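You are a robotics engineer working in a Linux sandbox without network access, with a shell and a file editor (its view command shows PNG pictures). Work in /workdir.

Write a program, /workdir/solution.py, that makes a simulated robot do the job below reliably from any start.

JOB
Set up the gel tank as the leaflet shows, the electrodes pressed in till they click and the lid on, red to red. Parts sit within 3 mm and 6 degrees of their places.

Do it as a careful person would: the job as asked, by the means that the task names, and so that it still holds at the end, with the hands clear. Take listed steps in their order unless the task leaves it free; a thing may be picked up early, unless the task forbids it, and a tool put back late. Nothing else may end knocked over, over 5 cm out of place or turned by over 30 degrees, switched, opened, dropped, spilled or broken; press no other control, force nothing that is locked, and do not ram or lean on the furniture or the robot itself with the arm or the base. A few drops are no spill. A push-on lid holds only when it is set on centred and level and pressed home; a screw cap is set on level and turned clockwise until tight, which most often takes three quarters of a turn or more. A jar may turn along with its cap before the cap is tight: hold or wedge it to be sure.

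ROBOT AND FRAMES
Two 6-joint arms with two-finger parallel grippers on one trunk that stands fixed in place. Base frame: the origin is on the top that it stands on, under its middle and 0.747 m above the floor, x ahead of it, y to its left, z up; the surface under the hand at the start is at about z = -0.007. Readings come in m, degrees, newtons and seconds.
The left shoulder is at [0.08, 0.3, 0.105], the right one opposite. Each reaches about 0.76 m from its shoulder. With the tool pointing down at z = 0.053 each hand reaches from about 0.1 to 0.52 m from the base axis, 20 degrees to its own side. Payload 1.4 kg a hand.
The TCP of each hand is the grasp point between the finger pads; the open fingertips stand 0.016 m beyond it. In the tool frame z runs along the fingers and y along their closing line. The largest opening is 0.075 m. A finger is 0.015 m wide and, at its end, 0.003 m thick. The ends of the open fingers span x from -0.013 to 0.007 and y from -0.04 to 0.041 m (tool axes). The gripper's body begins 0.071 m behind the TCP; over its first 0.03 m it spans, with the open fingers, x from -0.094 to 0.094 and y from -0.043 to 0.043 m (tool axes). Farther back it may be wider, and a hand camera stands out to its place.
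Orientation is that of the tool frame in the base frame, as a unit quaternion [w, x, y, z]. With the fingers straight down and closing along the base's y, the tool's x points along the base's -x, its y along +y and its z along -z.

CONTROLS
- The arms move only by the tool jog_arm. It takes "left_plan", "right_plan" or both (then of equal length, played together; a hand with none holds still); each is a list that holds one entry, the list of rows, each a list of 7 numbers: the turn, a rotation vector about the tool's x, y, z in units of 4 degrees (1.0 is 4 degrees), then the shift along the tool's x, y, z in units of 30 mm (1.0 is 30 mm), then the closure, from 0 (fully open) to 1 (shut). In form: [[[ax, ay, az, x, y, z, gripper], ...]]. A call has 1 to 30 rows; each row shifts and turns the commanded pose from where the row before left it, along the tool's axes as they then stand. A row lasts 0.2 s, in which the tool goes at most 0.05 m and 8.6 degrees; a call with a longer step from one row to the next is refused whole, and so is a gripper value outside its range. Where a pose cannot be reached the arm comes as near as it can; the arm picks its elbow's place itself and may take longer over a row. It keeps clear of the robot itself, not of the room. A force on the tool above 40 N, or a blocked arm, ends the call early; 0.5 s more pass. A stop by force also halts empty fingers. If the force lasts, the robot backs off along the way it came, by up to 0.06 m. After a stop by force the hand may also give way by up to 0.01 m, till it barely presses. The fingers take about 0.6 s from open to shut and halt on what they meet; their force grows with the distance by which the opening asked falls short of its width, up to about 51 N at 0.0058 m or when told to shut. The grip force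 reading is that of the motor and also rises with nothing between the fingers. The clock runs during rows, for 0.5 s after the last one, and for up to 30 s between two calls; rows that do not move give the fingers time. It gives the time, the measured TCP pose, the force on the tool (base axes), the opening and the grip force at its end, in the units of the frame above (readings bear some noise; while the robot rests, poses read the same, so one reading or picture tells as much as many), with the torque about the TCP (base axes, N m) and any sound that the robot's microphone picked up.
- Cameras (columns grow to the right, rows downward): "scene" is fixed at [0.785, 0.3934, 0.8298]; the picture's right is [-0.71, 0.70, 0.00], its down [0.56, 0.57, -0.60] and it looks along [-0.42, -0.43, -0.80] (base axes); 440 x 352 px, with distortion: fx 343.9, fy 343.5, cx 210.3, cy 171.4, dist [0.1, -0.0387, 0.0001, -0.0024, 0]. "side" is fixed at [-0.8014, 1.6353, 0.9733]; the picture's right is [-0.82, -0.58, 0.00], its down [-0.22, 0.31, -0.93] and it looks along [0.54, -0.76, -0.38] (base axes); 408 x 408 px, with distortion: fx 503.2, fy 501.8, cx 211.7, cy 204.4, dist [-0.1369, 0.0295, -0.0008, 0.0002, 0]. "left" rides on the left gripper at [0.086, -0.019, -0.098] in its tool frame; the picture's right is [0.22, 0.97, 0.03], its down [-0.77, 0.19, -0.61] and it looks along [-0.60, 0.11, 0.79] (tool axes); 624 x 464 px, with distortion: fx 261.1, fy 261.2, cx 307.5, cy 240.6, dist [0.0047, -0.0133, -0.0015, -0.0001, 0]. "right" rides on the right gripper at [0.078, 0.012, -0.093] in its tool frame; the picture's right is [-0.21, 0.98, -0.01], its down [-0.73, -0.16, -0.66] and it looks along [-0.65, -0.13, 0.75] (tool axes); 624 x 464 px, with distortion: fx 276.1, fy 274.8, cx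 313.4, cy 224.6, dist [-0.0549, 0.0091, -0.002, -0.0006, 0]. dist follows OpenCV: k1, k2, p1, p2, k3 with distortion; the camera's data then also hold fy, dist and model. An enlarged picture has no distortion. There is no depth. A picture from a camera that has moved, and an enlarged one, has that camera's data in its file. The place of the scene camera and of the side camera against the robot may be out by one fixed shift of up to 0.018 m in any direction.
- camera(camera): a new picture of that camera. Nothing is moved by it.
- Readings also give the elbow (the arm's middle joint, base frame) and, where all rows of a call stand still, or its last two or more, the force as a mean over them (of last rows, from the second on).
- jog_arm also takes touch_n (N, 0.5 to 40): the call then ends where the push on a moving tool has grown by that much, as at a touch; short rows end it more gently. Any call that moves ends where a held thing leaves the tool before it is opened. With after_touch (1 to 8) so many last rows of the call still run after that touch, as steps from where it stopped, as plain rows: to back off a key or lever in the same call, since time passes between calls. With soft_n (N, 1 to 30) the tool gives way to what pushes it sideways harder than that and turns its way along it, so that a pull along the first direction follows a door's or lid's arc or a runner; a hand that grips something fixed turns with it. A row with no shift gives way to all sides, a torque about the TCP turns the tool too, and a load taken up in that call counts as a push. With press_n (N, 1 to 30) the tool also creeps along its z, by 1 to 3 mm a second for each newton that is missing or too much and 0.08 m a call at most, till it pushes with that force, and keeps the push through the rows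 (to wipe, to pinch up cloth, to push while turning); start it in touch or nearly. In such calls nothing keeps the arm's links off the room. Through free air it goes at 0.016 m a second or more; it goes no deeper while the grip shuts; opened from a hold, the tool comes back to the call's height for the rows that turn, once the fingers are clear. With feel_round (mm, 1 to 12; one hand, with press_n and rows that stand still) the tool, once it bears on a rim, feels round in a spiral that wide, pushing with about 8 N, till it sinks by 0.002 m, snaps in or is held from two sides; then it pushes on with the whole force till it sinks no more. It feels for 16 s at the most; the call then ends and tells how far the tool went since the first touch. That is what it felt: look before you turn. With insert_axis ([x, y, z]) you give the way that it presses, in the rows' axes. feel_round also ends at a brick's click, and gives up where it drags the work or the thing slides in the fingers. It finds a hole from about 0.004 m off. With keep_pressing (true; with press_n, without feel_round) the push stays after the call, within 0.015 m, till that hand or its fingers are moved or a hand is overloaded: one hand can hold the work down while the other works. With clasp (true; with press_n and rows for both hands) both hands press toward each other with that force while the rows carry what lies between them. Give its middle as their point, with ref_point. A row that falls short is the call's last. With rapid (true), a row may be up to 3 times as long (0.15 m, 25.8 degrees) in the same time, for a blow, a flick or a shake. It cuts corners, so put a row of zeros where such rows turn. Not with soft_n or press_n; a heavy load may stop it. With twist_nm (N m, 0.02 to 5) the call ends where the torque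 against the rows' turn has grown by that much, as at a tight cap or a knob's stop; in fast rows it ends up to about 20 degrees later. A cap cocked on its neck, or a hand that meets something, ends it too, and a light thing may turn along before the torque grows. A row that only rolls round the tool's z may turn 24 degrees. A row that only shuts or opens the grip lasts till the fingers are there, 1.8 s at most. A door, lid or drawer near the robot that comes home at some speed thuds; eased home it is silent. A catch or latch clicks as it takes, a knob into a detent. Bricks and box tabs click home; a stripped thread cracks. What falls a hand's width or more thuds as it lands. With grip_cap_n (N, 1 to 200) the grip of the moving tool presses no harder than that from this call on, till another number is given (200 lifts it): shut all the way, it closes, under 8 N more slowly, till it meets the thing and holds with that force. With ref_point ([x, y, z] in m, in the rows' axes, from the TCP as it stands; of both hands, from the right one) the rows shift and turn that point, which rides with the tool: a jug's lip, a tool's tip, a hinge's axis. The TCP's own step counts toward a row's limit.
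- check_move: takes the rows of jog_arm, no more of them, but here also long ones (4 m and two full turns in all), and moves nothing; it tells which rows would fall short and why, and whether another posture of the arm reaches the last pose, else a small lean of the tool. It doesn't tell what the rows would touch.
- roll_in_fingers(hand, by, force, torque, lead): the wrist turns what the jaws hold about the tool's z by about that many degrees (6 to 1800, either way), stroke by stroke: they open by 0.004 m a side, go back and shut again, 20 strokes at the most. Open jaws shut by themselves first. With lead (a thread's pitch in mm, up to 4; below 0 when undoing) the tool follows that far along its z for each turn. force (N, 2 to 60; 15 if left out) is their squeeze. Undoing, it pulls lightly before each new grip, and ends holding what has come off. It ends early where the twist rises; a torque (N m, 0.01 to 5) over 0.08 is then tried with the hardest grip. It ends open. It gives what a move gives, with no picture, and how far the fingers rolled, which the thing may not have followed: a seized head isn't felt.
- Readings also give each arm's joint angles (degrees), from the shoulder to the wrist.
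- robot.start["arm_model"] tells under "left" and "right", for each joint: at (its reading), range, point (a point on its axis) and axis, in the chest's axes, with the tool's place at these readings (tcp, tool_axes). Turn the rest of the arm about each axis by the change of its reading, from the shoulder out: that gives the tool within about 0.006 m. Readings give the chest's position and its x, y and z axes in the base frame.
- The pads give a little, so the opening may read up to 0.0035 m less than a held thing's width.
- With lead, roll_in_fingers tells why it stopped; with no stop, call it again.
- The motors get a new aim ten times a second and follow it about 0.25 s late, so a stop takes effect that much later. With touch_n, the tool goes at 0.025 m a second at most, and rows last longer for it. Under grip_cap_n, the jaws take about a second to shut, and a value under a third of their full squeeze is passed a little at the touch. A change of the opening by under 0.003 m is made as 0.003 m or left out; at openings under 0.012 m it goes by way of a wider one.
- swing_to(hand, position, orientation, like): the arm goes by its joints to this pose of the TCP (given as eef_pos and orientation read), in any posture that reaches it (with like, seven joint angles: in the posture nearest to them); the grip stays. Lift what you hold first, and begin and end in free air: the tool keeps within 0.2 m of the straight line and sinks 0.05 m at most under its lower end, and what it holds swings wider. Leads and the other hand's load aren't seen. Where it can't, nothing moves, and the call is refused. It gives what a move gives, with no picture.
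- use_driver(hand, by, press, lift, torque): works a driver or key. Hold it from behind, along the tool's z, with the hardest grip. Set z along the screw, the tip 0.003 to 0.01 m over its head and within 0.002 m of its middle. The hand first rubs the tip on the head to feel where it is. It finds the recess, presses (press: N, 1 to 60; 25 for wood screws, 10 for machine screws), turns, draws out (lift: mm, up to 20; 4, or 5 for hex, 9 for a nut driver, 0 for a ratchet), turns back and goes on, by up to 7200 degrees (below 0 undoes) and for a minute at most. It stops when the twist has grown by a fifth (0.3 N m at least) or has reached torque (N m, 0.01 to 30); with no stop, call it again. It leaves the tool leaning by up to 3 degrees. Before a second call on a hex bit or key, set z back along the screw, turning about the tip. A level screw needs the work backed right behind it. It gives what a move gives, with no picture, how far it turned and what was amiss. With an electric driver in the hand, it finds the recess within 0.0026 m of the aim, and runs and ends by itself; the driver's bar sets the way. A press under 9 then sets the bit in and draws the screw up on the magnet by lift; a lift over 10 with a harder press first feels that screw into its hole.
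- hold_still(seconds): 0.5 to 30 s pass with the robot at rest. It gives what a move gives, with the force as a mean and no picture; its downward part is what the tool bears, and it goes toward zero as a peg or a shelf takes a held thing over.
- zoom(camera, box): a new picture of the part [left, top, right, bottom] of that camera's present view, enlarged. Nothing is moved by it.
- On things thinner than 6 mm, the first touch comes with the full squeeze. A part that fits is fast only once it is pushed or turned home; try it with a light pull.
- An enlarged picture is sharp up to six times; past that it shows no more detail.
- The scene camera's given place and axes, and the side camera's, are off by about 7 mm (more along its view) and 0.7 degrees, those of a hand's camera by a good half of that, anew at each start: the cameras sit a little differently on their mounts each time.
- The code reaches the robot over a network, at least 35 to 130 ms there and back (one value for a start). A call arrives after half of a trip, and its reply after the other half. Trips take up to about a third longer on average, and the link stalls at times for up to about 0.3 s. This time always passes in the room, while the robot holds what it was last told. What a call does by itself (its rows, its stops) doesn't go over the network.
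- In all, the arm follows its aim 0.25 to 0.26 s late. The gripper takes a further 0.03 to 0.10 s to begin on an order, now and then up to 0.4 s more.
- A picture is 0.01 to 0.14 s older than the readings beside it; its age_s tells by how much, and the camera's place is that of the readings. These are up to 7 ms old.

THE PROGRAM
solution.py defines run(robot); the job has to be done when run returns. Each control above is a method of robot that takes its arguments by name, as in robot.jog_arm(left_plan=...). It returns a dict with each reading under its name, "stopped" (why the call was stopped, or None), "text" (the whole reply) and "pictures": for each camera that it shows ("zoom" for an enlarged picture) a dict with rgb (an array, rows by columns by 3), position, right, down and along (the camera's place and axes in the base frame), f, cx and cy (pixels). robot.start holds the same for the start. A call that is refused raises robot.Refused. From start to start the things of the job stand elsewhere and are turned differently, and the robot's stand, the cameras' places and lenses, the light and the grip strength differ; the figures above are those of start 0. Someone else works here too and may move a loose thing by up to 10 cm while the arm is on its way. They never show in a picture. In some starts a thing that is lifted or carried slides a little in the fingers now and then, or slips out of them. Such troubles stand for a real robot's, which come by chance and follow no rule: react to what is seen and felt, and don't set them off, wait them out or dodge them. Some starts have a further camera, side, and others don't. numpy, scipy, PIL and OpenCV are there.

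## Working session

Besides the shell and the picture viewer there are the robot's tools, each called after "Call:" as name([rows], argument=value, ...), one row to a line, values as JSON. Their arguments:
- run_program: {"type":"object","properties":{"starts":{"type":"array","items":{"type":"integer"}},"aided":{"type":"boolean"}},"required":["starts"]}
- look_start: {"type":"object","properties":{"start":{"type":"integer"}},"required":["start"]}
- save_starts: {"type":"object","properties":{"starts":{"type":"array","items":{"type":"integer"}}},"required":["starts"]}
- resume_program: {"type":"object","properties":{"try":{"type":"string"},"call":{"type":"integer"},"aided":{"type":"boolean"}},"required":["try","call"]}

Start 0 reads:
t: 0.0
left_eef_pos: [0.3964, 0.2969, 0.1305]
left_orientation: [-0.009, 0.0, 1.0, -0.002]
left_wrist_force: [-0.1, -0.1, -0.2]
left_ft_torque: [0.05, 0.01, -0.03]
left_width: 0.075
left_grip_force: 0.1
left_joint angles: [0.4, 25.5, 0.0, 72.1, 83.3, 89.8, 0.4]
left_elbow: [0.1939, 0.2988, 0.3428]
right_eef_pos: [0.3983, -0.2964, 0.1289]
right_orientation: [-0.008, -0.001, 1.0, 0.003]
right_wrist_force: [0.0, 0.3, -0.3]
right_ft_torque: [0.0, 0.01, -0.03]
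right_width: 0.075
right_grip_force: 0.0
right_joint angles: [0.4, 25.9, 0.0, 72.0, 83.1, 89.7, 0.4]
right_elbow: [0.195, -0.2991, 0.343]
chest position: [0.0001, 0.0002, 0.1051]
chest axes: [[1.0, 0.0, 0.0], [0.0, 1.0, 0.0], [0.0, 0.0, 1.0]]
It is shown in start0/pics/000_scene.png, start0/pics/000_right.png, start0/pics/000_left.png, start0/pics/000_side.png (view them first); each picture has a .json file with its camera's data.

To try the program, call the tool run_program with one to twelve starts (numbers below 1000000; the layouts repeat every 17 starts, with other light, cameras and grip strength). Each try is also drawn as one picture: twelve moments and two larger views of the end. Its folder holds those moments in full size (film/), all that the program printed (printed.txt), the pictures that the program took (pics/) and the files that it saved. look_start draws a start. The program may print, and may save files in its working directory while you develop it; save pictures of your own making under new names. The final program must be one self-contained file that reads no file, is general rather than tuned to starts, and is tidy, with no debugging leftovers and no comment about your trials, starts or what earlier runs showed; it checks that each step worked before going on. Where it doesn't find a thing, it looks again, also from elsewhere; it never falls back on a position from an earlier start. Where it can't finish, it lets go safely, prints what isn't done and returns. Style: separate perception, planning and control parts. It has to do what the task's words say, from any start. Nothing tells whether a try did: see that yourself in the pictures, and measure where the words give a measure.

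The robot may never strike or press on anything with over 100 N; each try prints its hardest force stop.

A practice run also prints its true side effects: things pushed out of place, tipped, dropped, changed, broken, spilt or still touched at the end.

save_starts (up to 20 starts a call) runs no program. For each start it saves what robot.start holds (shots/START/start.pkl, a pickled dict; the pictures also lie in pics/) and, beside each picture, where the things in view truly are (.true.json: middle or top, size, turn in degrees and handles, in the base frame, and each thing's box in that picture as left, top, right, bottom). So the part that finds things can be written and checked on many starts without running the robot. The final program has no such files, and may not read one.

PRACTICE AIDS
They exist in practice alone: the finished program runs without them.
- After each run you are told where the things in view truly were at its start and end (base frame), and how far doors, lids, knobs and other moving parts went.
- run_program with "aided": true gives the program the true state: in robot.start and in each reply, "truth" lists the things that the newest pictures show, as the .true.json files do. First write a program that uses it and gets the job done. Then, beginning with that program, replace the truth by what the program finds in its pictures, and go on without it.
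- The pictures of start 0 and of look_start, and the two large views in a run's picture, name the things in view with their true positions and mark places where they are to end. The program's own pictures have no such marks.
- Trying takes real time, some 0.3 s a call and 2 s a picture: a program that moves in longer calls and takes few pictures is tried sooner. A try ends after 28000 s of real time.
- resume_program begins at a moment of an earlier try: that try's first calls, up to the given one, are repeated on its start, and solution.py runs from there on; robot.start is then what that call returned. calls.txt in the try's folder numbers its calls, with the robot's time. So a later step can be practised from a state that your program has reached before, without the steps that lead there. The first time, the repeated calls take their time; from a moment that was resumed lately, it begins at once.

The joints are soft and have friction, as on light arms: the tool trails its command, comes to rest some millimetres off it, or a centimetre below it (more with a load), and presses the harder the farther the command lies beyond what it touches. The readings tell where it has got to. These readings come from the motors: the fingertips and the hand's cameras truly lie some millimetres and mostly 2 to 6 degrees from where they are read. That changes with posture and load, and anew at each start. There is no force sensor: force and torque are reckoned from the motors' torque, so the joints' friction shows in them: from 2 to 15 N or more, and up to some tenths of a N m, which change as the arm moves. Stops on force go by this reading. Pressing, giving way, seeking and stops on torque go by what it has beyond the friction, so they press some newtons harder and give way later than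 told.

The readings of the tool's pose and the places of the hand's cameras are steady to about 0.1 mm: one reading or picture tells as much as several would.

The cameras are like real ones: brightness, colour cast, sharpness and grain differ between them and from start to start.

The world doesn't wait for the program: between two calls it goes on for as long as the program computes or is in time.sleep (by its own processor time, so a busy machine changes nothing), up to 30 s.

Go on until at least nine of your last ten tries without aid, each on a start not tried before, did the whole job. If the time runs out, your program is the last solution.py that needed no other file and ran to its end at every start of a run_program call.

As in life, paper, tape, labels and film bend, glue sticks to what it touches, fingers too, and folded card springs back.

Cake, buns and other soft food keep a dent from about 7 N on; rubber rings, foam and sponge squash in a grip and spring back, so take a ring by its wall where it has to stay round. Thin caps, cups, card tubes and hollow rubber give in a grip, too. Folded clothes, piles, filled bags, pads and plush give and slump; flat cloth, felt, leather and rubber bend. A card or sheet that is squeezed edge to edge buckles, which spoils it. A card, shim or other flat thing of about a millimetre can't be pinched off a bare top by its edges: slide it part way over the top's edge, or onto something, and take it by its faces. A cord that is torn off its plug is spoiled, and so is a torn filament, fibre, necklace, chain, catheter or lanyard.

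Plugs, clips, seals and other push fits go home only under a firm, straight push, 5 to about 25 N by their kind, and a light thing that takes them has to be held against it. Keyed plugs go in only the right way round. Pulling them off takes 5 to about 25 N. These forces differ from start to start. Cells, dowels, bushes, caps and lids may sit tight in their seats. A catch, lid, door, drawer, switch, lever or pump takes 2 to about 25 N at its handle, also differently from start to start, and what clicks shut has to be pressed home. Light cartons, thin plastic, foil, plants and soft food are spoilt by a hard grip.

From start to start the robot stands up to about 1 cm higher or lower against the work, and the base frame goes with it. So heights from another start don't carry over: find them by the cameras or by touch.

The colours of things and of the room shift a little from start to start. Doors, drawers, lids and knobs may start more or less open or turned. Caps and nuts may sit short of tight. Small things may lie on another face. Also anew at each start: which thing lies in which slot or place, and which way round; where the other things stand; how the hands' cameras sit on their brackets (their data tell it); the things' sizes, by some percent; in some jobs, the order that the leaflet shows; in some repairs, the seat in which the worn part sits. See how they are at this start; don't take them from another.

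```bash
cd /workdir; ls -laR . | head -50; cat start0/pics/*.json; nproc; python3 -c "import cv2, scipy, numpy; print(cv2.__version__, scipy.__version__, numpy.__version__)"
```

```text
.:
total 16
drwxr-xr-x  4 agent agent 4096 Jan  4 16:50 .
drwxr-xr-x 22 root  root  4096 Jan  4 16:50 ..
drwxr-xr-x  2 agent agent 4096 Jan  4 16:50 pics
drwxr-xr-x  3 agent agent 4096 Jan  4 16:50 start0

./pics:
total 8
drwxr-xr-x 2 agent agent 4096 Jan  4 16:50 .
drwxr-xr-x 4 agent agent 4096 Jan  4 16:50 ..

./start0:
total 12
drwxr-xr-x 3 agent agent 4096 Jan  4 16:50 .
drwxr-xr-x 4 agent agent 4096 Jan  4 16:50 ..
drwxr-xr-x 2 agent agent 4096 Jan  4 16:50 pics

./start0/pics:
total 1300
drwxr-xr-x 2 agent agent   4096 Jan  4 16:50 .
drwxr-xr-x 3 agent agent   4096 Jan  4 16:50 ..
-rw-r--r-- 1 agent agent    277 Jan  1  1970 000_left.json
-rw-r--r-- 1 agent agent 342905 Jan  1  1970 000_left.png
-rw-r--r-- 1 agent agent    279 Jan  1  1970 000_right.json
-rw-r--r-- 1 agent agent 358197 Jan  1  1970 000_right.png
-rw-r--r-- 1 agent agent    270 Jan  1  1970 000_scene.json
-rw-r--r-- 1 agent agent 294408 Jan  1  1970 000_scene.png
-rw-r--r-- 1 agent agent    276 Jan  1  1970 000_side.json
-rw-r--r-- 1 agent agent 303869 Jan  1  1970 000_side.png
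{"position": [0.3125, 0.2786, 0.2295], "right": [-0.2229, 0.9744, -0.0272], "down": [0.7797, 0.195, 0.595], "along": [0.5851, 0.1114, -0.8033], "f": 261.1, "cx": 307.5, "cy": 240.6, "fy": 261.2, "dist": [0.0047, -0.0133, -0.0015, -0.0001, 0], "model": "radial", "age_s": 0.101}{"position": [0.3225, -0.2857, 0.2234], "right": [0.2028, 0.9791, 0.0149], "down": [0.7433, -0.1638, 0.6485], "along": [0.6374, -0.1204, -0.7611], "f": 276.1, "cx": 313.4, "cy": 224.6, "fy": 274.8, "dist": [-0.0549, 0.0091, -0.002, -0.0006, 0], "model": "radial", "age_s": 0.096}{"position": [0.785, 0.3934, 0.8298], "right": [-0.7137, 0.7005, 0.0], "down": [0.5583, 0.5688, -0.6039], "along": [-0.423, -0.431, -0.797], "f": 343.9, "cx": 210.3, "cy": 171.4, "fy": 343.5, "dist": [0.1, -0.0387, 0.0001, -0.0024, 0], "model": "radial", "age_s": 0.088}{"position": [-0.8014, 1.6353, 0.9733], "right": [-0.8166, -0.5773, 0.0], "down": [-0.2165, 0.3062, -0.927], "along": [0.5351, -0.757, -0.375], "f": 503.2, "cx": 211.7, "cy": 204.4, "fy": 501.8, "dist": [-0.1369, 0.0295, -0.0008, 0.0002, 0], "model": "radial", "age_s": 0.101}2
4.12.0 1.16.1 2.3.5
```

View /workdir/start0/pics/000_scene.png

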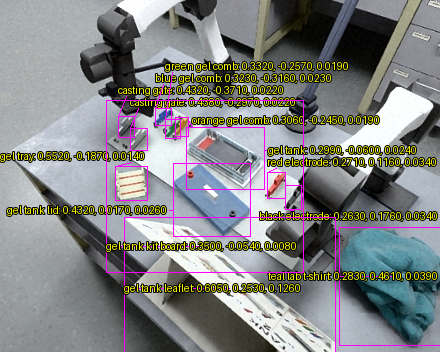

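View /workdir/start0/pics/000_right.png

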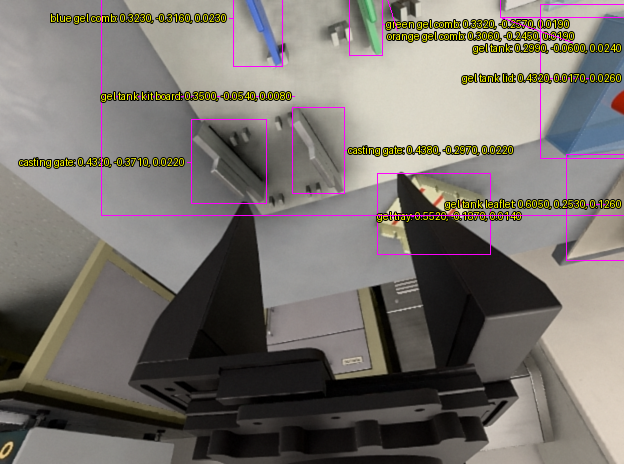

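View /workdir/start0/pics/000_left.png

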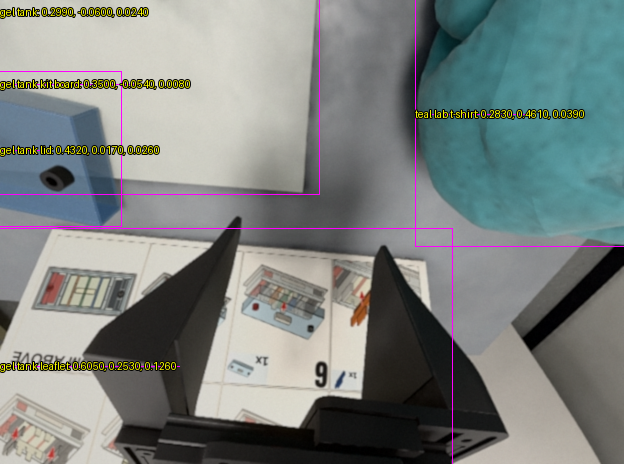

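View /workdir/start0/pics/000_side.png

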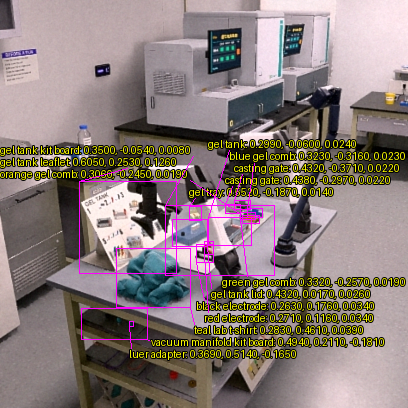

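Call:
save_starts(starts=[0,1,2,3,4,5,6,7,8,9,10,11,12,13,14,15,16,17,18,19])

```text
shots/0: start.pkl, pics/000_scene.true.json, pics/000_right.true.json, pics/000_left.true.json, pics/000_side.true.json
shots/1: start.pkl, pics/000_scene.true.json, pics/000_right.true.json, pics/000_left.true.json, pics/000_side.true.json
shots/2: start.pkl, pics/000_scene.true.json, pics/000_right.true.json, pics/000_left.true.json, pics/000_side.true.json
shots/3: start.pkl, pics/000_scene.true.json, pics/000_right.true.json, pics/000_left.true.json, pics/000_side.true.json
shots/4: start.pkl, pics/000_scene.true.json, pics/000_right.true.json, pics/000_left.true.json, pics/000_side.true.json
shots/5: start.pkl, pics/000_scene.true.json, pics/000_right.true.json, pics/000_left.true.json, pics/000_side.true.json
shots/6: start.pkl, pics/000_scene.true.json, pics/000_right.true.json, pics/000_left.true.json, pics/000_side.true.json
shots/7: start.pkl, pics/000_scene.true.json, pics/000_right.true.json, pics/000_left.true.json, pics/000_side.true.json
shots/8: start.pkl, 
shots/9: start.pkl, pics/000_scene.true.json, pics/000_right.true.json, pics/000_left.true.json, pics/000_side.true.json
shots/10: start.pkl, pics/000_scene.true.json, pics/000_right.true.json, pics/000_left.true.json, pics/000_side.true.json
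shots/11: start.pkl, pics/000_scene.true.json, pics/000_right.true.json, pics/000_left.true.json, pics/000_side.true.json
shots/12: start.pkl, pics/000_scene.true.json, pics/000_right.true.json, pics/000_left.true.json, pics/000_side.true.json
shots/13: start.pkl, pics/000_scene.true.json, pics/000_right.true.json, pics/000_left.true.json, pics/000_side.true.json
shots/14: start.pkl, pics/000_scene.true.json, pics/000_right.true.json, pics/000_left.true.json, pics/000_side.true.json
shots/15: start.pkl, pics/000_scene.true.json, pics/000_right.true.json, pics/000_left.true.json, pics/000_side.true.json
shots/16: start.pkl, pics/000_scene.true.json, pics/000_right.true.json, pics/000_left.true.json, pics/000_side.true.json
shots/17: start.pkl, pics/000_scene.true.json, pics/000_right.true.json, pics/000_left.true.json, pics/000_side.true.json
shots/18: start.pkl, pics/000_scene.true.json, pics/000_right.true.json, pics/000_left.true.json, pics/000_side.true.json
shots/19: start.pkl, pics/000_scene.true.json, pics/000_right.true.json, pics/000_left.true.json, pics/000_side.true.json
```

```bash
cd /workdir; ls -R shots | head -40; cat shots/0/pics/*scene.true.json
```

```text
shots:
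0
1
10
11
12
13
14
15
16
17
18
19
2
3
4
5
6
7
8
9

shots/0:
pics
start.pkl

shots/0/pics:
000_left.json
000_left.png
000_left.true.json
000_right.json
000_right.png
000_right.true.json
000_scene.json
000_scene.png
000_scene.true.json
000_side.json
000_side.png
000_side.true.json

{"time_s": 0.0, "things": [{"name": "gel tray", "centre": [0.552, -0.187, 0.014], "size": [0.094, 0.077, 0.041], "yaw": -122.0, "tilt": 0, "foot_top_z": [-0.007, 0.034], "box": [115, 166, 147, 200]}, {"name": "casting gate", "centre": [0.438, -0.297, 0.022], "size": [0.006, 0.078, 0.043], "yaw": 109.0, "tilt": 0, "foot_top_z": [0.0, 0.043], "box": [130, 128, 147, 150]}, {"name": "casting gate", "centre": [0.432, -0.371, 0.022], "size": [0.006, 0.078, 0.043], "yaw": 111.0, "tilt": 0, "foot_top_z": [0.0, 0.043], "box": [118, 116, 134, 137]}, {"name": "blue gel comb", "centre": [0.323, -0.316, 0.023], "size": [0.004, 0.077, 0.037], "yaw": -83.0, "tilt": 0, "foot_top_z": [0.004, 0.042], "box": [155, 108, 171, 125]}, {"name": "green gel comb", "centre": [0.332, -0.257, 0.019], "size": [0.004, 0.077, 0.037], "yaw": 105.0, "tilt": 0, "foot_top_z": [0.0, 0.038], "box": [165, 119, 180, 138]}, {"name": "orange gel comb", "centre": [0.306, -0.245, 0.019], "size": [0.004, 0.077, 0.037], "yaw": 108.0, "tilt": 0, "foot_top_z": [0.0, 0.038], "box": [175, 117, 188, 136]}, {"name": "gel tank lid", "centre": [0.432, 0.017, 0.026], "size": [0.206, 0.097, 0.051], "yaw": -93.0, "tilt": 0, "foot_top_z": [0.0, 0.052], "box": [173, 163, 250, 236]}, {"name": "black electrode", "centre": [0.263, 0.176, 0.034], "size": [0.009, 0.078, 0.067], "yaw": -83.0, "tilt": 0, "foot_top_z": [0.0, 0.068], "box": [285, 185, 301, 209]}, {"name": "red electrode", "centre": [0.271, 0.116, 0.034], "size": [0.009, 0.078, 0.067], "yaw": 97.0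, "tilt": 0, "foot_top_z": [0.0, 0.068], "box": [267, 172, 285, 198]}, {"name": "gel tank leaflet", "centre": [0.605, 0.253, 0.126], "size": [0.42, 0.193, 0.265], "yaw": -84.0, "tilt": 0, "foot_top_z": [-0.007, 0.258], "box": [124, 217, 335, 356]}, {"name": "teal lab t-shirt", "centre": [0.283, 0.461, 0.039], "corners": [[0.373, 0.567, 0.008], [0.18, 0.529, -0.003], [0.172, 0.401, 0.002], [0.379, 0.384, 0.061]], "top_z": 0.134, "own_corners": [[0.313, 0.563, -0.005], [0.299, 0.53, -0.006], [0.232, 0.552, 0.024], [0.246, 0.553, -0.003]], "lies_open": 0.12, "neck": [0.269, 0.4, 0.072], "box": [339, 227, 445, 345]}, {"name": "gel tank kit board", "centre": [0.35, -0.054, 0.008], "size": [0.674, 0.243, 0.03], "yaw": -83.0, "tilt": 0, "foot_top_z": [-0.007, 0.023], "box": [106, 100, 303, 272]}, {"name": "gel tank", "centre": [0.299, -0.06, 0.024], "size": [0.217, 0.105, 0.047], "yaw": -83.0, "tilt": 0, "foot_top_z": [0.0, 0.047], "box": [186, 127, 264, 189]}, {"name": "vacuum manifold kit board", "centre": [0.494, 0.211, -0.181], "size": [0.715, 0.258, 0.023], "yaw": -83.0, "tilt": 0, "foot_top_z": [-0.192, -0.169]}, {"name": "luer adapter", "centre": [0.369, 0.514, -0.165], "size": [0.016, 0.016, 0.032], "yaw": -83.0, "tilt": 0, "foot_top_z": [-0.181, -0.149]}]}
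```

```bash
cd /workdir; ls shots/8 shots/8/pics; cat > /tmp/l.py <<'E'
import json,glob,pickle
for s in range(20):
    th={}
    for f in sorted(glob.glob(f'shots/{s}/pics/*.true.json')):
        for t in json.load(open(f))['things']:
            th[(t['name'],tuple(t.get('centre',t.get('top',[]))))]=t
    print('---',s)
    for k,t in sorted(th.items()):
        print('  ',t['name'],t.get('centre'),t.get('size'),t.get('yaw'),t.get('tilt'),t.get('foot_top_z'))
E
python3 /tmp/l.py; python3 -c "
import pickle
d=pickle.load(open('shots/8/start.pkl','rb'))
for k,v in d.items():
    if k!='pictures': print(k,v)
print(d['pictures'].keys())
"
```

```text
shots/8:
pics
start.pkl

shots/8/pics:
000_left.json
000_left.png
000_right.json
000_right.png
000_scene.json
000_scene.png
000_side.json
000_side.png
--- 0
   black electrode [0.263, 0.176, 0.034] [0.009, 0.078, 0.067] -83.0 0 [0.0, 0.068]
   blue gel comb [0.323, -0.316, 0.023] [0.004, 0.077, 0.037] -83.0 0 [0.004, 0.042]
   casting gate [0.432, -0.371, 0.022] [0.006, 0.078, 0.043] 111.0 0 [0.0, 0.043]
   casting gate [0.438, -0.297, 0.022] [0.006, 0.078, 0.043] 109.0 0 [0.0, 0.043]
   gel tank [0.299, -0.06, 0.024] [0.217, 0.105, 0.047] -83.0 0 [0.0, 0.047]
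   gel tank kit board [0.35, -0.054, 0.008] [0.674, 0.243, 0.03] -83.0 0 [-0.007, 0.023]
   gel tank leaflet [0.605, 0.253, 0.126] [0.42, 0.193, 0.265] -84.0 0 [-0.007, 0.258]
   gel tank lid [0.432, 0.017, 0.026] [0.206, 0.097, 0.051] -93.0 0 [0.0, 0.052]
   gel tray [0.552, -0.187, 0.014] [0.094, 0.077, 0.041] -122.0 0 [-0.007, 0.034]
   green gel comb [0.332, -0.257, 0.019] [0.004, 0.077, 0.037] 105.0 0 [0.0, 0.038]
   luer adapter [0.369, 0.514, -0.165] [0.016, 0.016, 0.032] -83.0 0 [-0.181, -0.149]
   orange gel comb [0.306, -0.245, 0.019] [0.004, 0.077, 0.037] 108.0 0 [0.0, 0.038]
   red electrode [0.271, 0.116, 0.034] [0.009, 0.078, 0.067] 97.0 0 [0.0, 0.068]
   teal lab t-shirt [0.283, 0.461, 0.039] None None None None
   vacuum manifold kit board [0.494, 0.211, -0.181] [0.715, 0.258, 0.023] -83.0 0 [-0.192, -0.169]
--- 1
   black electrode [0.253, 0.067, 0.034] [0.01, 0.079, 0.069] -94.0 0 [-0.001, 0.068]
   blue gel comb [0.219, -0.439, 0.022] [0.004, 0.078, 0.038] -94.0 0 [0.003, 0.041]
   casting gate [0.33, -0.516, 0.021] [0.006, 0.079, 0.044] 80.0 0 [-0.001, 0.043]
   casting gate [0.36, -0.456, 0.021] [0.006, 0.079, 0.044] -67.0 0 [-0.001, 0.043]
   gel tank leaflet [0.584, 0.093, 0.124] [0.42, 0.193, 0.265] -100.0 0 [-0.008, 0.257]
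   gel tank lid [0.366, 0.053, 0.026] [0.21, 0.099, 0.053] -94.0 0 [-0.001, 0.052]
   gel tray [0.359, -0.267, 0.02] [0.096, 0.079, 0.042] 92.0 0 [-0.001, 0.041]
   green gel comb [0.205, -0.39, 0.018] [0.004, 0.078, 0.038] 75.0 0 [-0.001, 0.038]
   orange gel comb [0.224, -0.353, 0.022] [0.004, 0.078, 0.038] 86.0 0 [0.003, 0.041]
   red electrode [0.257, 0.021, 0.034] [0.01, 0.079, 0.069] 84.0 0 [-0.001, 0.068]
   teal lab t-shirt [0.327, 0.337, 0.037] None None None None
   teal sample box inner wall [0.076, -0.424, -0.192] None None None None
--- 2
   black electrode [0.261, 0.054, 0.033] [0.01, 0.079, 0.069] -91.0 0 [-0.001, 0.067]
   blue gel comb [0.249, -0.453, 0.022] [0.004, 0.078, 0.038] -91.0 0 [0.002, 0.041]
   casting gate [0.373, -0.47, 0.021] [0.006, 0.079, 0.044] 89.0 0 [-0.001, 0.043]
   casting gate [0.384, -0.51, 0.021] [0.006, 0.079, 0.044] 62.0 0 [-0.001, 0.043]
   gel tank leaflet [0.579, 0.097, 0.124] [0.42, 0.193, 0.265] -94.0 0 [-0.009, 0.256]
   gel tank lid [0.38, 0.031, 0.025] [0.21, 0.099, 0.053] 97.0 0 [-0.001, 0.051]
   gel tray [0.427, -0.318, 0.02] [0.096, 0.079, 0.042] -170.0 0 [-0.001, 0.041]
   green gel comb [0.251, -0.367, 0.022] [0.004, 0.078, 0.038] 89.0 0 [0.002, 0.041]
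   orange gel comb [0.265, -0.385, 0.018] [0.004, 0.078, 0.038] 89.0 0 [-0.001, 0.037]
   red electrode [0.259, -0.008, 0.033] [0.01, 0.079, 0.069] 89.0 0 [-0.001, 0.067]
   teal lab t-shirt [0.322, 0.327, 0.037] None None None None
--- 3
   black electrode [0.258, 0.092, 0.036] [0.01, 0.083, 0.072] -85.0 0 [0.0, 0.072]
   blue gel comb [0.3, -0.435, 0.024] [0.004, 0.082, 0.04] -85.0 0 [0.004, 0.044]
   casting gate [0.422, -0.433, 0.023] [0.006, 0.083, 0.046] 63.0 0 [0.0, 0.046]
   casting gate [0.434, -0.481, 0.023] [0.006, 0.083, 0.046] 95.0 0 [0.0, 0.046]
   gel tank leaflet [0.576, 0.185, 0.125] [0.42, 0.193, 0.265] -89.0 0 [-0.008, 0.257]
   gel tank lid [0.388, 0.091, 0.027] [0.22, 0.104, 0.055] 95.0 0 [0.0, 0.055]
   gel tray [0.561, -0.551, 0.014] [0.1, 0.082, 0.044] 154.0 0 [-0.008, 0.036]
   green gel comb [0.296, -0.355, 0.02] [0.004, 0.082, 0.04] 95.0 0 [0.0, 0.04]
   orange gel comb [0.278, -0.381, 0.02] [0.004, 0.082, 0.04] -93.0 0 [0.0, 0.04]
   red electrode [0.263, 0.028, 0.036] [0.01, 0.083, 0.072] 95.0 0 [0.0, 0.072]
   teal lab t-shirt [0.295, 0.36, 0.038] None None None None
--- 4
   black electrode [0.28, 0.137, 0.038] [0.01, 0.082, 0.071] -91.0 0 [0.003, 0.074]
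   blue gel comb [0.268, -0.385, 0.027] [0.004, 0.081, 0.039] -91.0 0 [0.007, 0.046]
   casting gate [0.375, -0.391, 0.026] [0.006, 0.082, 0.045] -120.0 0 [0.003, 0.048]
   casting gate [0.399, -0.43, 0.026] [0.006, 0.082, 0.045] 83.0 0 [0.003, 0.048]
   gel tank [0.281, -0.115, 0.028] [0.229, 0.11, 0.049] -91.0 0 [0.003, 0.052]
   gel tank kit board [0.335, -0.116, 0.011] [0.71, 0.256, 0.032] -91.0 0 [-0.005, 0.027]
   gel tank leaflet [0.632, 0.155, 0.128] [0.42, 0.193, 0.265] -92.0 0 [-0.005, 0.26]
   gel tank lid [0.429, 0.107, 0.03] [0.217, 0.103, 0.054] 104.0 0 [0.003, 0.057]
   gel tray [0.476, -0.252, 0.023] [0.099, 0.081, 0.043] -55.0 6 [-0.005, 0.051]
   green gel comb [0.26, -0.314, 0.023] [0.004, 0.081, 0.039] 99.0 0 [0.003, 0.042]
   orange gel comb [0.269, -0.341, 0.027] [0.004, 0.081, 0.039] 89.0 0 [0.007, 0.046]
   red electrode [0.288, 0.084, 0.038] [0.01, 0.082, 0.071] 101.0 0 [0.003, 0.074]
   teal lab t-shirt [0.343, 0.402, 0.04] None None None None
--- 5
   black electrode [0.266, 0.066, 0.041] [0.009, 0.078, 0.068] -84.0 0 [0.007, 0.075]
   blue gel comb [0.315, -0.433, 0.03] [0.004, 0.078, 0.038] -84.0 0 [0.011, 0.048]
   casting gate [0.44, -0.423, 0.029] [0.006, 0.078, 0.043] -47.0 0 [0.007, 0.05]
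   casting gate [0.443, -0.474, 0.029] [0.006, 0.078, 0.043] 96.0 0 [0.007, 0.05]
   gel tank [0.296, -0.173, 0.031] [0.219, 0.106, 0.047] -84.0 0 [0.007, 0.054]
   gel tank kit board [0.348, -0.168, 0.014] [0.681, 0.246, 0.03] -84.0 0 [-0.001, 0.03]
   gel tank leaflet [0.603, 0.158, 0.132] [0.42, 0.193, 0.265] -84.0 0 [-0.001, 0.265]
   gel tank lid [0.428, 0.028, 0.033] [0.208, 0.098, 0.052] 103.0 0 [0.007, 0.059]
   gel tray [0.499, -0.221, 0.025] [0.095, 0.078, 0.042] -94.0 7 [-0.001, 0.051]
   green gel comb [0.307, -0.348, 0.03] [0.004, 0.078, 0.038] 96.0 0 [0.011, 0.048]
   orange gel comb [0.303, -0.38, 0.026] [0.004, 0.078, 0.038] 95.0 0 [0.007, 0.045]
   orange tube case [0.469, -0.59, -0.176] [0.037, 0.079, 0.019] -136.0 0 [-0.186, -0.167]
   red electrode [0.276, 0.014, 0.041] [0.009, 0.078, 0.068] 109.0 0 [0.007, 0.075]
   teal lab t-shirt [0.294, 0.348, 0.045] None None None None
--- 6
   black electrode [0.256, 0.074, 0.037] [0.01, 0.081, 0.07] -88.0 0 [0.002, 0.072]
   blue gel comb [0.275, -0.442, 0.025] [0.004, 0.08, 0.039] -88.0 0 [0.006, 0.045]
   casting gate [0.403, -0.492, 0.024] [0.006, 0.081, 0.045] 59.0 0 [0.002, 0.047]
   casting gate [0.406, -0.434, 0.024] [0.006, 0.081, 0.045] 95.0 0 [0.002, 0.047]
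   gel tank leaflet [0.601, 0.156, 0.127] [0.42, 0.193, 0.265] -91.0 0 [-0.006, 0.259]
   gel tank lid [0.4, 0.067, 0.029] [0.214, 0.101, 0.054] 98.0 0 [0.002, 0.055]
   gel tray [0.518, -0.3, 0.015] [0.097, 0.08, 0.043] 177.0 0 [-0.006, 0.037]
   green gel comb [0.271, -0.367, 0.021] [0.004, 0.08, 0.039] 91.0 0 [0.002, 0.041]
   orange gel comb [0.273, -0.398, 0.025] [0.004, 0.08, 0.039] 92.0 0 [0.006, 0.045]
   red electrode [0.263, 0.027, 0.037] [0.01, 0.081, 0.07] 96.0 0 [0.002, 0.072]
   small gel pack [0.165, -0.654, -0.182] None None None None
   teal lab t-shirt [0.302, 0.346, 0.04] None None None None
   teal sample box front wall [0.184, -0.435, -0.189] None None None None
   teal sample box inner wall [0.132, -0.437, -0.189] None None None None
   teal sample box right front ear [0.185, -0.549, -0.189] None None None None
   teal sample box wall top [0.158, -0.436, -0.189] None None None None
--- 7
   black electrode [0.263, 0.122, 0.037] [0.01, 0.08, 0.07] -88.0 0 [0.002, 0.072]
   blue gel comb [0.282, -0.392, 0.025] [0.004, 0.079, 0.039] -88.0 0 [0.006, 0.045]
   casting gate [0.406, -0.421, 0.024] [0.006, 0.08, 0.045] 99.0 0 [0.002, 0.047]
   casting gate [0.416, -0.374, 0.024] [0.006, 0.08, 0.045] 111.0 0 [0.002, 0.047]
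   gel tank [0.279, -0.125, 0.026] [0.225, 0.109, 0.048] -88.0 0 [0.002, 0.05]
   gel tank kit board [0.333, -0.123, 0.01] [0.698, 0.252, 0.031] -88.0 0 [-0.006, 0.025]
   gel tank leaflet [0.602, 0.215, 0.127] [0.42, 0.193, 0.265] -84.0 0 [-0.006, 0.26]
   gel tank lid [0.371, 0.119, 0.029] [0.213, 0.101, 0.053] 96.0 0 [0.002, 0.055]
   gel tray [0.47, -0.299, 0.023] [0.097, 0.08, 0.043] 50.0 7 [-0.006, 0.052]
   green gel comb [0.279, -0.304, 0.025] [0.004, 0.079, 0.039] 92.0 0 [0.006, 0.045]
   luer adapter [0.403, 0.43, -0.165] [0.015, 0.015, 0.031] -88.0 0 [-0.18, -0.15]
   luer adapter [0.456, 0.432, -0.165] [0.015, 0.015, 0.031] -88.0 0 [-0.18, -0.15]
   orange gel comb [0.281, -0.348, 0.025] [0.004, 0.079, 0.039] 92.0 0 [0.006, 0.045]
   port stopper [0.514, 0.434, -0.166] [0.013, 0.013, 0.028] -88.0 0 [-0.18, -0.152]
   red electrode [0.266, 0.059, 0.037] [0.01, 0.08, 0.07] 92.0 0 [0.002, 0.072]
   teal lab t-shirt [0.31, 0.395, 0.04] None None None None
--- 8
--- 9
   black electrode [0.243, 0.085, 0.034] [0.009, 0.078, 0.068] -85.0 0 [0.001, 0.068]
   blue gel comb [0.285, -0.413, 0.023] [0.004, 0.077, 0.038] -85.0 0 [0.004, 0.042]
   casting gate [0.394, -0.399, 0.022] [0.006, 0.078, 0.043] 81.0 0 [0.001, 0.044]
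   casting gate [0.426, -0.438, 0.022] [0.006, 0.078, 0.043] -79.0 0 [0.001, 0.044]
   gel tank [0.27, -0.154, 0.024] [0.219, 0.106, 0.047] -85.0 0 [0.001, 0.048]
   gel tank kit board [0.321, -0.15, 0.008] [0.678, 0.245, 0.03] -85.0 0 [-0.007, 0.023]
   gel tank leaflet [0.562, 0.173, 0.126] [0.42, 0.193, 0.265] -77.0 0 [-0.007, 0.258]
   gel tank lid [0.359, 0.083, 0.026] [0.207, 0.098, 0.052] 86.0 0 [0.001, 0.052]
   gel tray [0.496, -0.214, 0.018] [0.094, 0.078, 0.041] -59.0 4 [-0.007, 0.043]
   green gel comb [0.285, -0.336, 0.019] [0.004, 0.077, 0.038] 80.0 0 [0.001, 0.038]
   orange gel comb [0.263, -0.379, 0.019] [0.004, 0.077, 0.038] 104.0 0 [0.001, 0.038]
   orange tube case [0.425, -0.611, -0.182] [0.035, 0.074, 0.021] -128.0 0 [-0.192, -0.171]
   red electrode [0.243, 0.047, 0.034] [0.009, 0.078, 0.068] 97.0 0 [0.001, 0.068]
   teal lab t-shirt [0.275, 0.366, 0.038] None None None None
   teal sample box right back ear [0.369, -0.519, -0.19] None None None None
   teal sample box right side [0.286, -0.526, -0.19] None None None None
--- 10
   black electrode [0.232, 0.083, 0.04] [0.009, 0.077, 0.067] -87.0 0 [0.007, 0.074]
   blue gel comb [0.259, -0.407, 0.029] [0.004, 0.076, 0.037] -87.0 0 [0.011, 0.048]
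   casting gate [0.377, -0.432, 0.028] [0.006, 0.077, 0.043] 94.0 0 [0.007, 0.05]
   casting gate [0.391, -0.401, 0.028] [0.006, 0.077, 0.043] 104.0 0 [0.007, 0.05]
   gel tank [0.251, -0.152, 0.03] [0.215, 0.104, 0.046] -87.0 0 [0.007, 0.053]
   gel tank kit board [0.302, -0.15, 0.015] [0.667, 0.241, 0.03] -87.0 0 [0.0, 0.029]
   gel tank leaflet [0.539, 0.166, 0.132] [0.42, 0.193, 0.265] -81.0 0 [0.0, 0.265]
   gel tank lid [0.353, 0.078, 0.033] [0.204, 0.096, 0.051] 93.0 0 [0.007, 0.058]
   gel tray [0.425, -0.218, 0.027] [0.093, 0.076, 0.041] 70.0 0 [0.007, 0.048]
   green gel comb [0.254, -0.324, 0.029] [0.004, 0.076, 0.037] 93.0 0 [0.011, 0.048]
   orange gel comb [0.246, -0.354, 0.026] [0.004, 0.076, 0.037] -100.0 0 [0.007, 0.044]
   red electrode [0.235, 0.023, 0.04] [0.009, 0.077, 0.067] 93.0 0 [0.007, 0.074]
   teal lab t-shirt [0.27, 0.368, 0.045] None None None None
--- 11
   black electrode [0.256, 0.028, 0.032] [0.01, 0.079, 0.069] -97.0 0 [-0.002, 0.067]
   blue gel comb [0.195, -0.474, 0.021] [0.004, 0.078, 0.038] -97.0 0 [0.002, 0.04]
   casting gate [0.314, -0.488, 0.02] [0.006, 0.079, 0.044] 68.0 0 [-0.002, 0.042]
   casting gate [0.321, -0.533, 0.02] [0.006, 0.079, 0.044] 84.0 0 [-0.002, 0.042]
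   gel tank [0.233, -0.214, 0.022] [0.222, 0.107, 0.048] -97.0 0 [-0.002, 0.046]
   gel tank kit board [0.286, -0.221, 0.006] [0.688, 0.248, 0.031] -97.0 0 [-0.01, 0.021]
   gel tank leaflet [0.586, 0.064, 0.123] [0.42, 0.193, 0.265] -98.0 0 [-0.01, 0.256]
   gel tank lid [0.365, 0.007, 0.024] [0.21, 0.099, 0.053] 86.0 0 [-0.002, 0.051]
   gel tray [0.388, -0.391, 0.019] [0.096, 0.079, 0.042] -77.0 0 [-0.002, 0.04]
   green gel comb [0.203, -0.4, 0.017] [0.004, 0.078, 0.038] 79.0 0 [-0.002, 0.036]
   orange gel comb [0.195, -0.425, 0.017] [0.004, 0.078, 0.038] 75.0 0 [-0.002, 0.036]
   red electrode [0.255, -0.031, 0.032] [0.01, 0.079, 0.069] 78.0 0 [-0.002, 0.067]
   teal lab t-shirt [0.344, 0.295, 0.035] None None None None
--- 12
   black electrode [0.237, 0.03, 0.035] [0.01, 0.081, 0.07] -85.0 0 [0.0, 0.07]
   blue gel comb [0.278, -0.485, 0.023] [0.004, 0.08, 0.039] -85.0 0 [0.004, 0.043]
   casting gate [0.396, -0.501, 0.022] [0.006, 0.081, 0.045] 110.0 0 [0.0, 0.045]
   casting gate [0.421, -0.536, 0.022] [0.006, 0.081, 0.045] 86.0 0 [0.0, 0.045]
   gel tank [0.264, -0.217, 0.024] [0.226, 0.109, 0.049] -85.0 0 [0.0, 0.049]
   gel tank leaflet [0.566, 0.102, 0.125] [0.42, 0.193, 0.265] -84.0 0 [-0.008, 0.258]
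   gel tank lid [0.365, 0.029, 0.027] [0.214, 0.101, 0.054] 95.0 0 [0.0, 0.054]
   gel tray [0.395, -0.274, 0.021] [0.097, 0.08, 0.043] -88.0 0 [0.0, 0.043]
   green gel comb [0.271, -0.397, 0.023] [0.004, 0.08, 0.039] 95.0 0 [0.004, 0.043]
   orange gel comb [0.282, -0.421, 0.02] [0.004, 0.08, 0.039] 99.0 0 [0.0, 0.039]
   red electrode [0.242, -0.033, 0.035] [0.01, 0.081, 0.07] 95.0 0 [0.0, 0.07]
   small gel pack [0.154, -0.628, -0.183] None None None None
   teal lab t-shirt [0.29, 0.312, 0.038] None None None None
   teal sample box front wall [0.187, -0.482, -0.191] None None None None
   teal sample box inner wall [0.136, -0.486, -0.191] None None None None
   teal sample box left front ear [0.176, -0.368, -0.191] None None None None
--- 13
   black electrode [0.268, 0.106, 0.04] [0.01, 0.081, 0.07] -88.0 0 [0.005, 0.075]
   blue gel comb [0.282, -0.41, 0.028] [0.004, 0.08, 0.039] -88.0 0 [0.009, 0.047]
   casting gate [0.384, -0.429, 0.027] [0.006, 0.081, 0.045] -65.0 0 [0.005, 0.049]
   casting gate [0.39, -0.46, 0.027] [0.006, 0.081, 0.045] 99.0 0 [0.005, 0.049]
   gel tank [0.281, -0.142, 0.029] [0.226, 0.109, 0.049] -88.0 0 [0.005, 0.053]
   gel tank kit board [0.335, -0.14, 0.012] [0.701, 0.253, 0.031] -88.0 0 [-0.003, 0.028]
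   gel tank leaflet [0.599, 0.188, 0.129] [0.42, 0.193, 0.265] -90.0 0 [-0.003, 0.262]
   gel tank lid [0.391, 0.091, 0.031] [0.214, 0.101, 0.054] 98.0 0 [0.005, 0.058]
   gel tray [0.5, -0.296, 0.023] [0.097, 0.08, 0.043] 15.0 5 [-0.003, 0.049]
   green gel comb [0.28, -0.322, 0.028] [0.004, 0.08, 0.039] -89.0 0 [0.009, 0.047]
   orange gel comb [0.272, -0.352, 0.024] [0.004, 0.08, 0.039] 83.0 0 [0.005, 0.044]
   red electrode [0.269, 0.043, 0.04] [0.01, 0.081, 0.07] 92.0 0 [0.005, 0.075]
   teal lab t-shirt [0.318, 0.378, 0.042] None None None None
   vacuum manifold kit board [0.503, 0.109, -0.177] [0.681, 0.246, 0.022] -88.0 0 [-0.188, -0.166]
--- 14
   black electrode [0.253, 0.069, 0.04] [0.009, 0.077, 0.067] -92.0 0 [0.007, 0.074]
   blue gel comb [0.237, -0.425, 0.029] [0.004, 0.077, 0.037] -92.0 0 [0.011, 0.048]
   casting gate [0.35, -0.452, 0.028] [0.006, 0.077, 0.043] -74.0 0 [0.007, 0.05]
   casting gate [0.365, -0.479, 0.028] [0.006, 0.077, 0.043] 116.0 0 [0.007, 0.05]
   gel tank leaflet [0.588, 0.152, 0.132] [0.42, 0.193, 0.265] -86.0 0 [-0.001, 0.265]
   gel tank lid [0.389, 0.0, 0.032] [0.205, 0.097, 0.051] 95.0 0 [0.007, 0.058]
   gel tray [0.366, -0.6, 0.02] [0.093, 0.077, 0.041] 172.0 0 [-0.001, 0.04]
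   green gel comb [0.221, -0.348, 0.025] [0.004, 0.077, 0.037] 92.0 0 [0.007, 0.044]
   orange gel comb [0.246, -0.381, 0.025] [0.004, 0.077, 0.037] 103.0 0 [0.007, 0.044]
   orange tube case [0.359, -0.646, -0.176] [0.035, 0.076, 0.02] -44.0 0 [-0.186, -0.166]
   red electrode [0.251, 0.008, 0.04] [0.009, 0.077, 0.067] 88.0 0 [0.007, 0.074]
   small gel pack [0.106, -0.641, -0.176] [0.041, 0.076, 0.019] -106.0 0 [-0.186, -0.167]
   teal lab t-shirt [0.317, 0.348, 0.045] None None None None
   teal sample box right back ear [0.308, -0.543, -0.184] None None None None
   teal sample box right side [0.225, -0.541, -0.184] None None None None
   yellow tube case [0.274, -0.601, -0.176] [0.035, 0.076, 0.02] -81.0 0 [-0.186, -0.166]
--- 15
   black electrode [0.266, 0.184, 0.033] [0.01, 0.081, 0.07] -88.0 0 [-0.002, 0.068]
   blue gel comb [0.283, -0.333, 0.021] [0.004, 0.08, 0.039] -88.0 0 [0.002, 0.041]
   casting gate [0.39, -0.331, 0.02] [0.006, 0.081, 0.045] 70.0 0 [-0.002, 0.043]
   casting gate [0.4, -0.37, 0.02] [0.006, 0.081, 0.045] 96.0 0 [-0.002, 0.043]
   gel tank [0.281, -0.065, 0.022] [0.226, 0.109, 0.049] -88.0 0 [-0.002, 0.047]
   gel tank kit board [0.335, -0.063, 0.006] [0.702, 0.253, 0.031] -88.0 0 [-0.01, 0.021]
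   gel tank leaflet [0.615, 0.222, 0.123] [0.42, 0.193, 0.265] -90.0 0 [-0.01, 0.255]
   gel tank lid [0.43, 0.013, 0.025] [0.214, 0.101, 0.054] -81.0 0 [-0.002, 0.052]
   gel tray [0.463, -0.218, 0.019] [0.097, 0.08, 0.043] -68.0 0 [-0.002, 0.041]
   green gel comb [0.282, -0.289, 0.021] [0.004, 0.08, 0.039] 92.0 0 [0.002, 0.041]
   orange gel comb [0.273, -0.256, 0.017] [0.004, 0.08, 0.039] 95.0 0 [-0.002, 0.037]
   red electrode [0.28, 0.135, 0.033] [0.01, 0.081, 0.07] 97.0 0 [-0.002, 0.068]
   teal lab t-shirt [0.313, 0.455, 0.036] None None None None
--- 16
   black electrode [0.239, 0.058, 0.041] [0.01, 0.082, 0.071] -93.0 0 [0.005, 0.076]
   blue gel comb [0.211, -0.464, 0.029] [0.004, 0.081, 0.039] -93.0 0 [0.009, 0.049]
   casting gate [0.33, -0.472, 0.028] [0.006, 0.082, 0.045] 63.0 0 [0.005, 0.051]
   casting gate [0.335, -0.527, 0.028] [0.006, 0.082, 0.045] 87.0 0 [0.005, 0.051]
   gel tank [0.232, -0.193, 0.03] [0.229, 0.11, 0.049] -93.0 0 [0.005, 0.054]
   gel tank kit board [0.286, -0.196, 0.013] [0.71, 0.256, 0.032] -93.0 0 [-0.003, 0.029]
   gel tank leaflet [0.597, 0.08, 0.13] [0.42, 0.193, 0.265] -93.0 0 [-0.003, 0.263]
   gel tank lid [0.396, 0.013, 0.032] [0.217, 0.102, 0.054] 76.0 0 [0.005, 0.059]
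   gel tray [0.374, -0.316, 0.027] [0.099, 0.081, 0.043] 55.0 0 [0.005, 0.049]
   green gel comb [0.215, -0.375, 0.029] [0.004, 0.081, 0.039] 87.0 0 [0.009, 0.049]
   manifold base [0.539, 0.027, -0.146] [0.331, 0.086, 0.067] -93.0 0 [-0.18, -0.113]
   orange gel comb [0.228, -0.4, 0.025] [0.004, 0.081, 0.039] 89.0 0 [0.005, 0.045]
   red electrode [0.238, 0.012, 0.041] [0.01, 0.082, 0.071] 82.0 0 [0.005, 0.076]
   teal lab t-shirt [0.316, 0.322, 0.042] None None None None
   vacuum manifold kit board [0.475, 0.039, -0.177] [0.69, 0.249, 0.022] -93.0 0 [-0.188, -0.166]
--- 17
   black electrode [0.263, 0.176, 0.034] [0.009, 0.078, 0.067] -83.0 0 [0.0, 0.068]
   blue gel comb [0.323, -0.316, 0.023] [0.004, 0.077, 0.037] -83.0 0 [0.004, 0.042]
   casting gate [0.432, -0.371, 0.022] [0.006, 0.078, 0.043] 111.0 0 [0.0, 0.043]
   casting gate [0.438, -0.297, 0.022] [0.006, 0.078, 0.043] 109.0 0 [0.0, 0.043]
   gel tank [0.299, -0.06, 0.024] [0.217, 0.105, 0.047] -83.0 0 [0.0, 0.047]
   gel tank kit board [0.35, -0.054, 0.008] [0.674, 0.243, 0.03] -83.0 0 [-0.007, 0.023]
   gel tank leaflet [0.605, 0.253, 0.126] [0.42, 0.193, 0.265] -84.0 0 [-0.007, 0.258]
   gel tank lid [0.432, 0.017, 0.026] [0.206, 0.097, 0.051] -93.0 0 [0.0, 0.052]
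   gel tray [0.552, -0.187, 0.014] [0.094, 0.077, 0.041] -122.0 0 [-0.007, 0.034]
   green gel comb [0.332, -0.257, 0.019] [0.004, 0.077, 0.037] 105.0 0 [0.0, 0.038]
   orange gel comb [0.306, -0.245, 0.019] [0.004, 0.077, 0.037] 108.0 0 [0.0, 0.038]
   orange tube case [0.474, -0.483, -0.181] [0.037, 0.08, 0.021] -107.0 0 [-0.192, -0.171]
   red electrode [0.271, 0.116, 0.034] [0.009, 0.078, 0.067] 97.0 0 [0.0, 0.068]
   teal lab t-shirt [0.283, 0.461, 0.039] None None None None
   yellow tube case [0.324, -0.527, -0.181] [0.037, 0.08, 0.021] -81.0 0 [-0.192, -0.171]
--- 18
   black electrode [0.253, 0.067, 0.034] [0.01, 0.079, 0.069] -94.0 0 [-0.001, 0.068]
   blue gel comb [0.219, -0.439, 0.022] [0.004, 0.078, 0.038] -94.0 0 [0.003, 0.041]
   casting gate [0.33, -0.516, 0.021] [0.006, 0.079, 0.044] 80.0 0 [-0.001, 0.043]
   casting gate [0.36, -0.456, 0.021] [0.006, 0.079, 0.044] -67.0 0 [-0.001, 0.043]
   gel tank leaflet [0.584, 0.093, 0.124] [0.42, 0.193, 0.265] -100.0 0 [-0.008, 0.257]
   gel tank lid [0.366, 0.053, 0.026] [0.21, 0.099, 0.053] -94.0 0 [-0.001, 0.052]
   gel tray [0.359, -0.267, 0.02] [0.096, 0.079, 0.042] 92.0 0 [-0.001, 0.041]
   green gel comb [0.205, -0.39, 0.018] [0.004, 0.078, 0.038] 75.0 0 [-0.001, 0.038]
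   orange gel comb [0.224, -0.353, 0.022] [0.004, 0.078, 0.038] 86.0 0 [0.003, 0.041]
   red electrode [0.257, 0.021, 0.034] [0.01, 0.079, 0.069] 84.0 0 [-0.001, 0.068]
   small gel pack [0.093, -0.607, -0.184] None None None None
   teal lab t-shirt [0.327, 0.337, 0.037] None None None None
   vacuum manifold kit board [0.486, 0.052, -0.182] [0.701, 0.253, 0.022] -94.0 0 [-0.193, -0.171]
   yellow tube case [0.195, -0.652, -0.183] [0.035, 0.075, 0.02] -94.0 0 [-0.193, -0.173]
--- 19
   black electrode [0.261, 0.054, 0.033] [0.01, 0.079, 0.069] -91.0 0 [-0.001, 0.067]
   blue gel comb [0.249, -0.453, 0.022] [0.004, 0.078, 0.038] -91.0 0 [0.002, 0.041]
   casting gate [0.373, -0.47, 0.021] [0.006, 0.079, 0.044] 89.0 0 [-0.001, 0.043]
   casting gate [0.384, -0.51, 0.021] [0.006, 0.079, 0.044] 62.0 0 [-0.001, 0.043]
   gel tank leaflet [0.579, 0.097, 0.124] [0.42, 0.193, 0.265] -94.0 0 [-0.009, 0.256]
   gel tank lid [0.38, 0.031, 0.025] [0.21, 0.099, 0.053] 97.0 0 [-0.001, 0.051]
   gel tray [0.427, -0.318, 0.02] [0.096, 0.079, 0.042] -170.0 0 [-0.001, 0.041]
   green gel comb [0.251, -0.367, 0.022] [0.004, 0.078, 0.038] 89.0 0 [0.002, 0.041]
   orange gel comb [0.265, -0.385, 0.018] [0.004, 0.078, 0.038] 89.0 0 [-0.001, 0.037]
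   red electrode [0.259, -0.008, 0.033] [0.01, 0.079, 0.069] 89.0 0 [-0.001, 0.067]
   teal lab t-shirt [0.322, 0.327, 0.037] None None None None
stopped None
text t: 0.0
left_eef_pos: [0.397, 0.2968, 0.1167]
left_orientation: [-0.007, -0.001, 1.0, -0.001]
left_wrist_force: [0.3, 0.5, -0.2]
left_ft_torque: [0.0, 0.03, -0.01]
left_width: 0.075
left_grip_force: 0.1
left_joint angles: [0.4, 25.2, 0.0, 75.8, 79.8, 89.9, 0.5]
left_elbow: [0.192, 0.299, 0.344]
right_eef_pos: [0.3961, -0.2964, 0.1214]
right_orientation: [-0.014, 0.0, 1.0, 0.003]
right_wrist_force: [0.0, -0.3, -0.3]
right_ft_torque: [-0.01, 0.03, 0.01]
right_width: 0.075
right_grip_force: 0.1
right_joint angles: [0.4, 26.0, 0.0, 73.7, 82.0, 89.7, 0.4]
right_elbow: [0.196, -0.299, 0.3418]
chest position: [-0.0001, 0.0001, 0.1052]
chest axes: [[1.0, 0.0, 0.0], [0.0, 1.0, 0.0], [0.0, 0.0, 1.0]]
t 0.0
left_eef_pos [0.397, 0.2968, 0.1167]
left_orientation [-0.007, -0.001, 1.0, -0.001]
left_wrist_force [0.3, 0.5, -0.2]
left_ft_torque [0.0, 0.03, -0.01]
left_width 0.075
left_grip_force 0.1
left_joint angles [0.4, 25.2, 0.0, 75.8, 79.8, 89.9, 0.5]
left_elbow [0.192, 0.299, 0.344]
right_eef_pos [0.3961, -0.2964, 0.1214]
right_orientation [-0.014, 0.0, 1.0, 0.003]
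right_wrist_force [0.0, -0.3, -0.3]
right_ft_torque [-0.01, 0.03, 0.01]
right_width 0.075
right_grip_force 0.1
right_joint angles [0.4, 26.0, 0.0, 73.7, 82.0, 89.7, 0.4]
right_elbow [0.196, -0.299, 0.3418]
chest position [-0.0001, 0.0001, 0.1052]
chest axes [[1.0, 0.0, 0.0], [0.0, 1.0, 0.0], [0.0, 0.0, 1.0]]
arm_model {'left': {'at': [0.39, 25.2, 0.0, 75.8, 79.84, 89.85, 0.46], 'range': [[-148.0, 173.0], [-88.0, 118.0], [0.0, 0.0], [2.0, 175.0], [-88.0, 88.0], [2.0, 178.0], [-118.0, 118.0]], 'point': [[0.06, 0.3, -0.0409], [0.08, 0.2998, 0.0], [0.08, 0.2998, 0.0], [0.1924, 0.2991, 0.2389], [0.4443, 0.2974, 0.2511], [0.4827, 0.2971, 0.1765], [0.4427, 0.2973, 0.1418]], 'axis': [[0.0, 0.0, -1.0], [0.0068, 1.0, 0.0], [0.0, 0.0, 0.0], [0.0068, 1.0, 0.0], [0.0068, 1.0, 0.0], [0.9999, -0.0068, -0.0146], [0.0146, 0.0025, 0.9999]], 'slides': [False, False, False, False, False, False, False], 'tcp': [0.3968, 0.2969, 0.0115], 'tool_axes': [[-0.9999, -0.0012, 0.0146], [-0.0012, 1.0, -0.0024], [-0.0146, -0.0025, -0.9999]]}, 'right': {'at': [0.42, 25.99, 0.0, 73.66, 81.99, 89.72, 0.42], 'range': [[-148.0, 173.0], [-88.0, 118.0], [0.0, 0.0], [2.0, 175.0], [-88.0, 88.0], [2.0, 178.0], [-118.0, 118.0]], 'point': [[0.06, -0.3, -0.0409], [0.08, -0.2998, 0.0], [0.08, -0.2998, 0.0], [0.1957, -0.299, 0.2373], [0.4473, -0.2971, 0.2554], [0.4846, -0.2969, 0.1803], [0.4441, -0.297, 0.1462]], 'axis': [[0.0, 0.0, 1.0], [-0.0073, 1.0, 0.0], [0.0, 0.0, 0.0], [-0.0073, 1.0, 0.0], [-0.0073, 1.0, 0.0], [-0.9996, -0.0073, 0.0286], [-0.0286, 0.0047, -0.9996]], 'slides': [False, False, False, False, False, False, False], 'tcp': [0.3964, -0.2964, 0.0165], 'tool_axes': [[-0.9996, 0.0, 0.0286], [0.0001, 1.0, 0.0047], [-0.0286, 0.0047, -0.9996]]}}
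dict_keys(['scene', 'right', 'left', 'side'])
```

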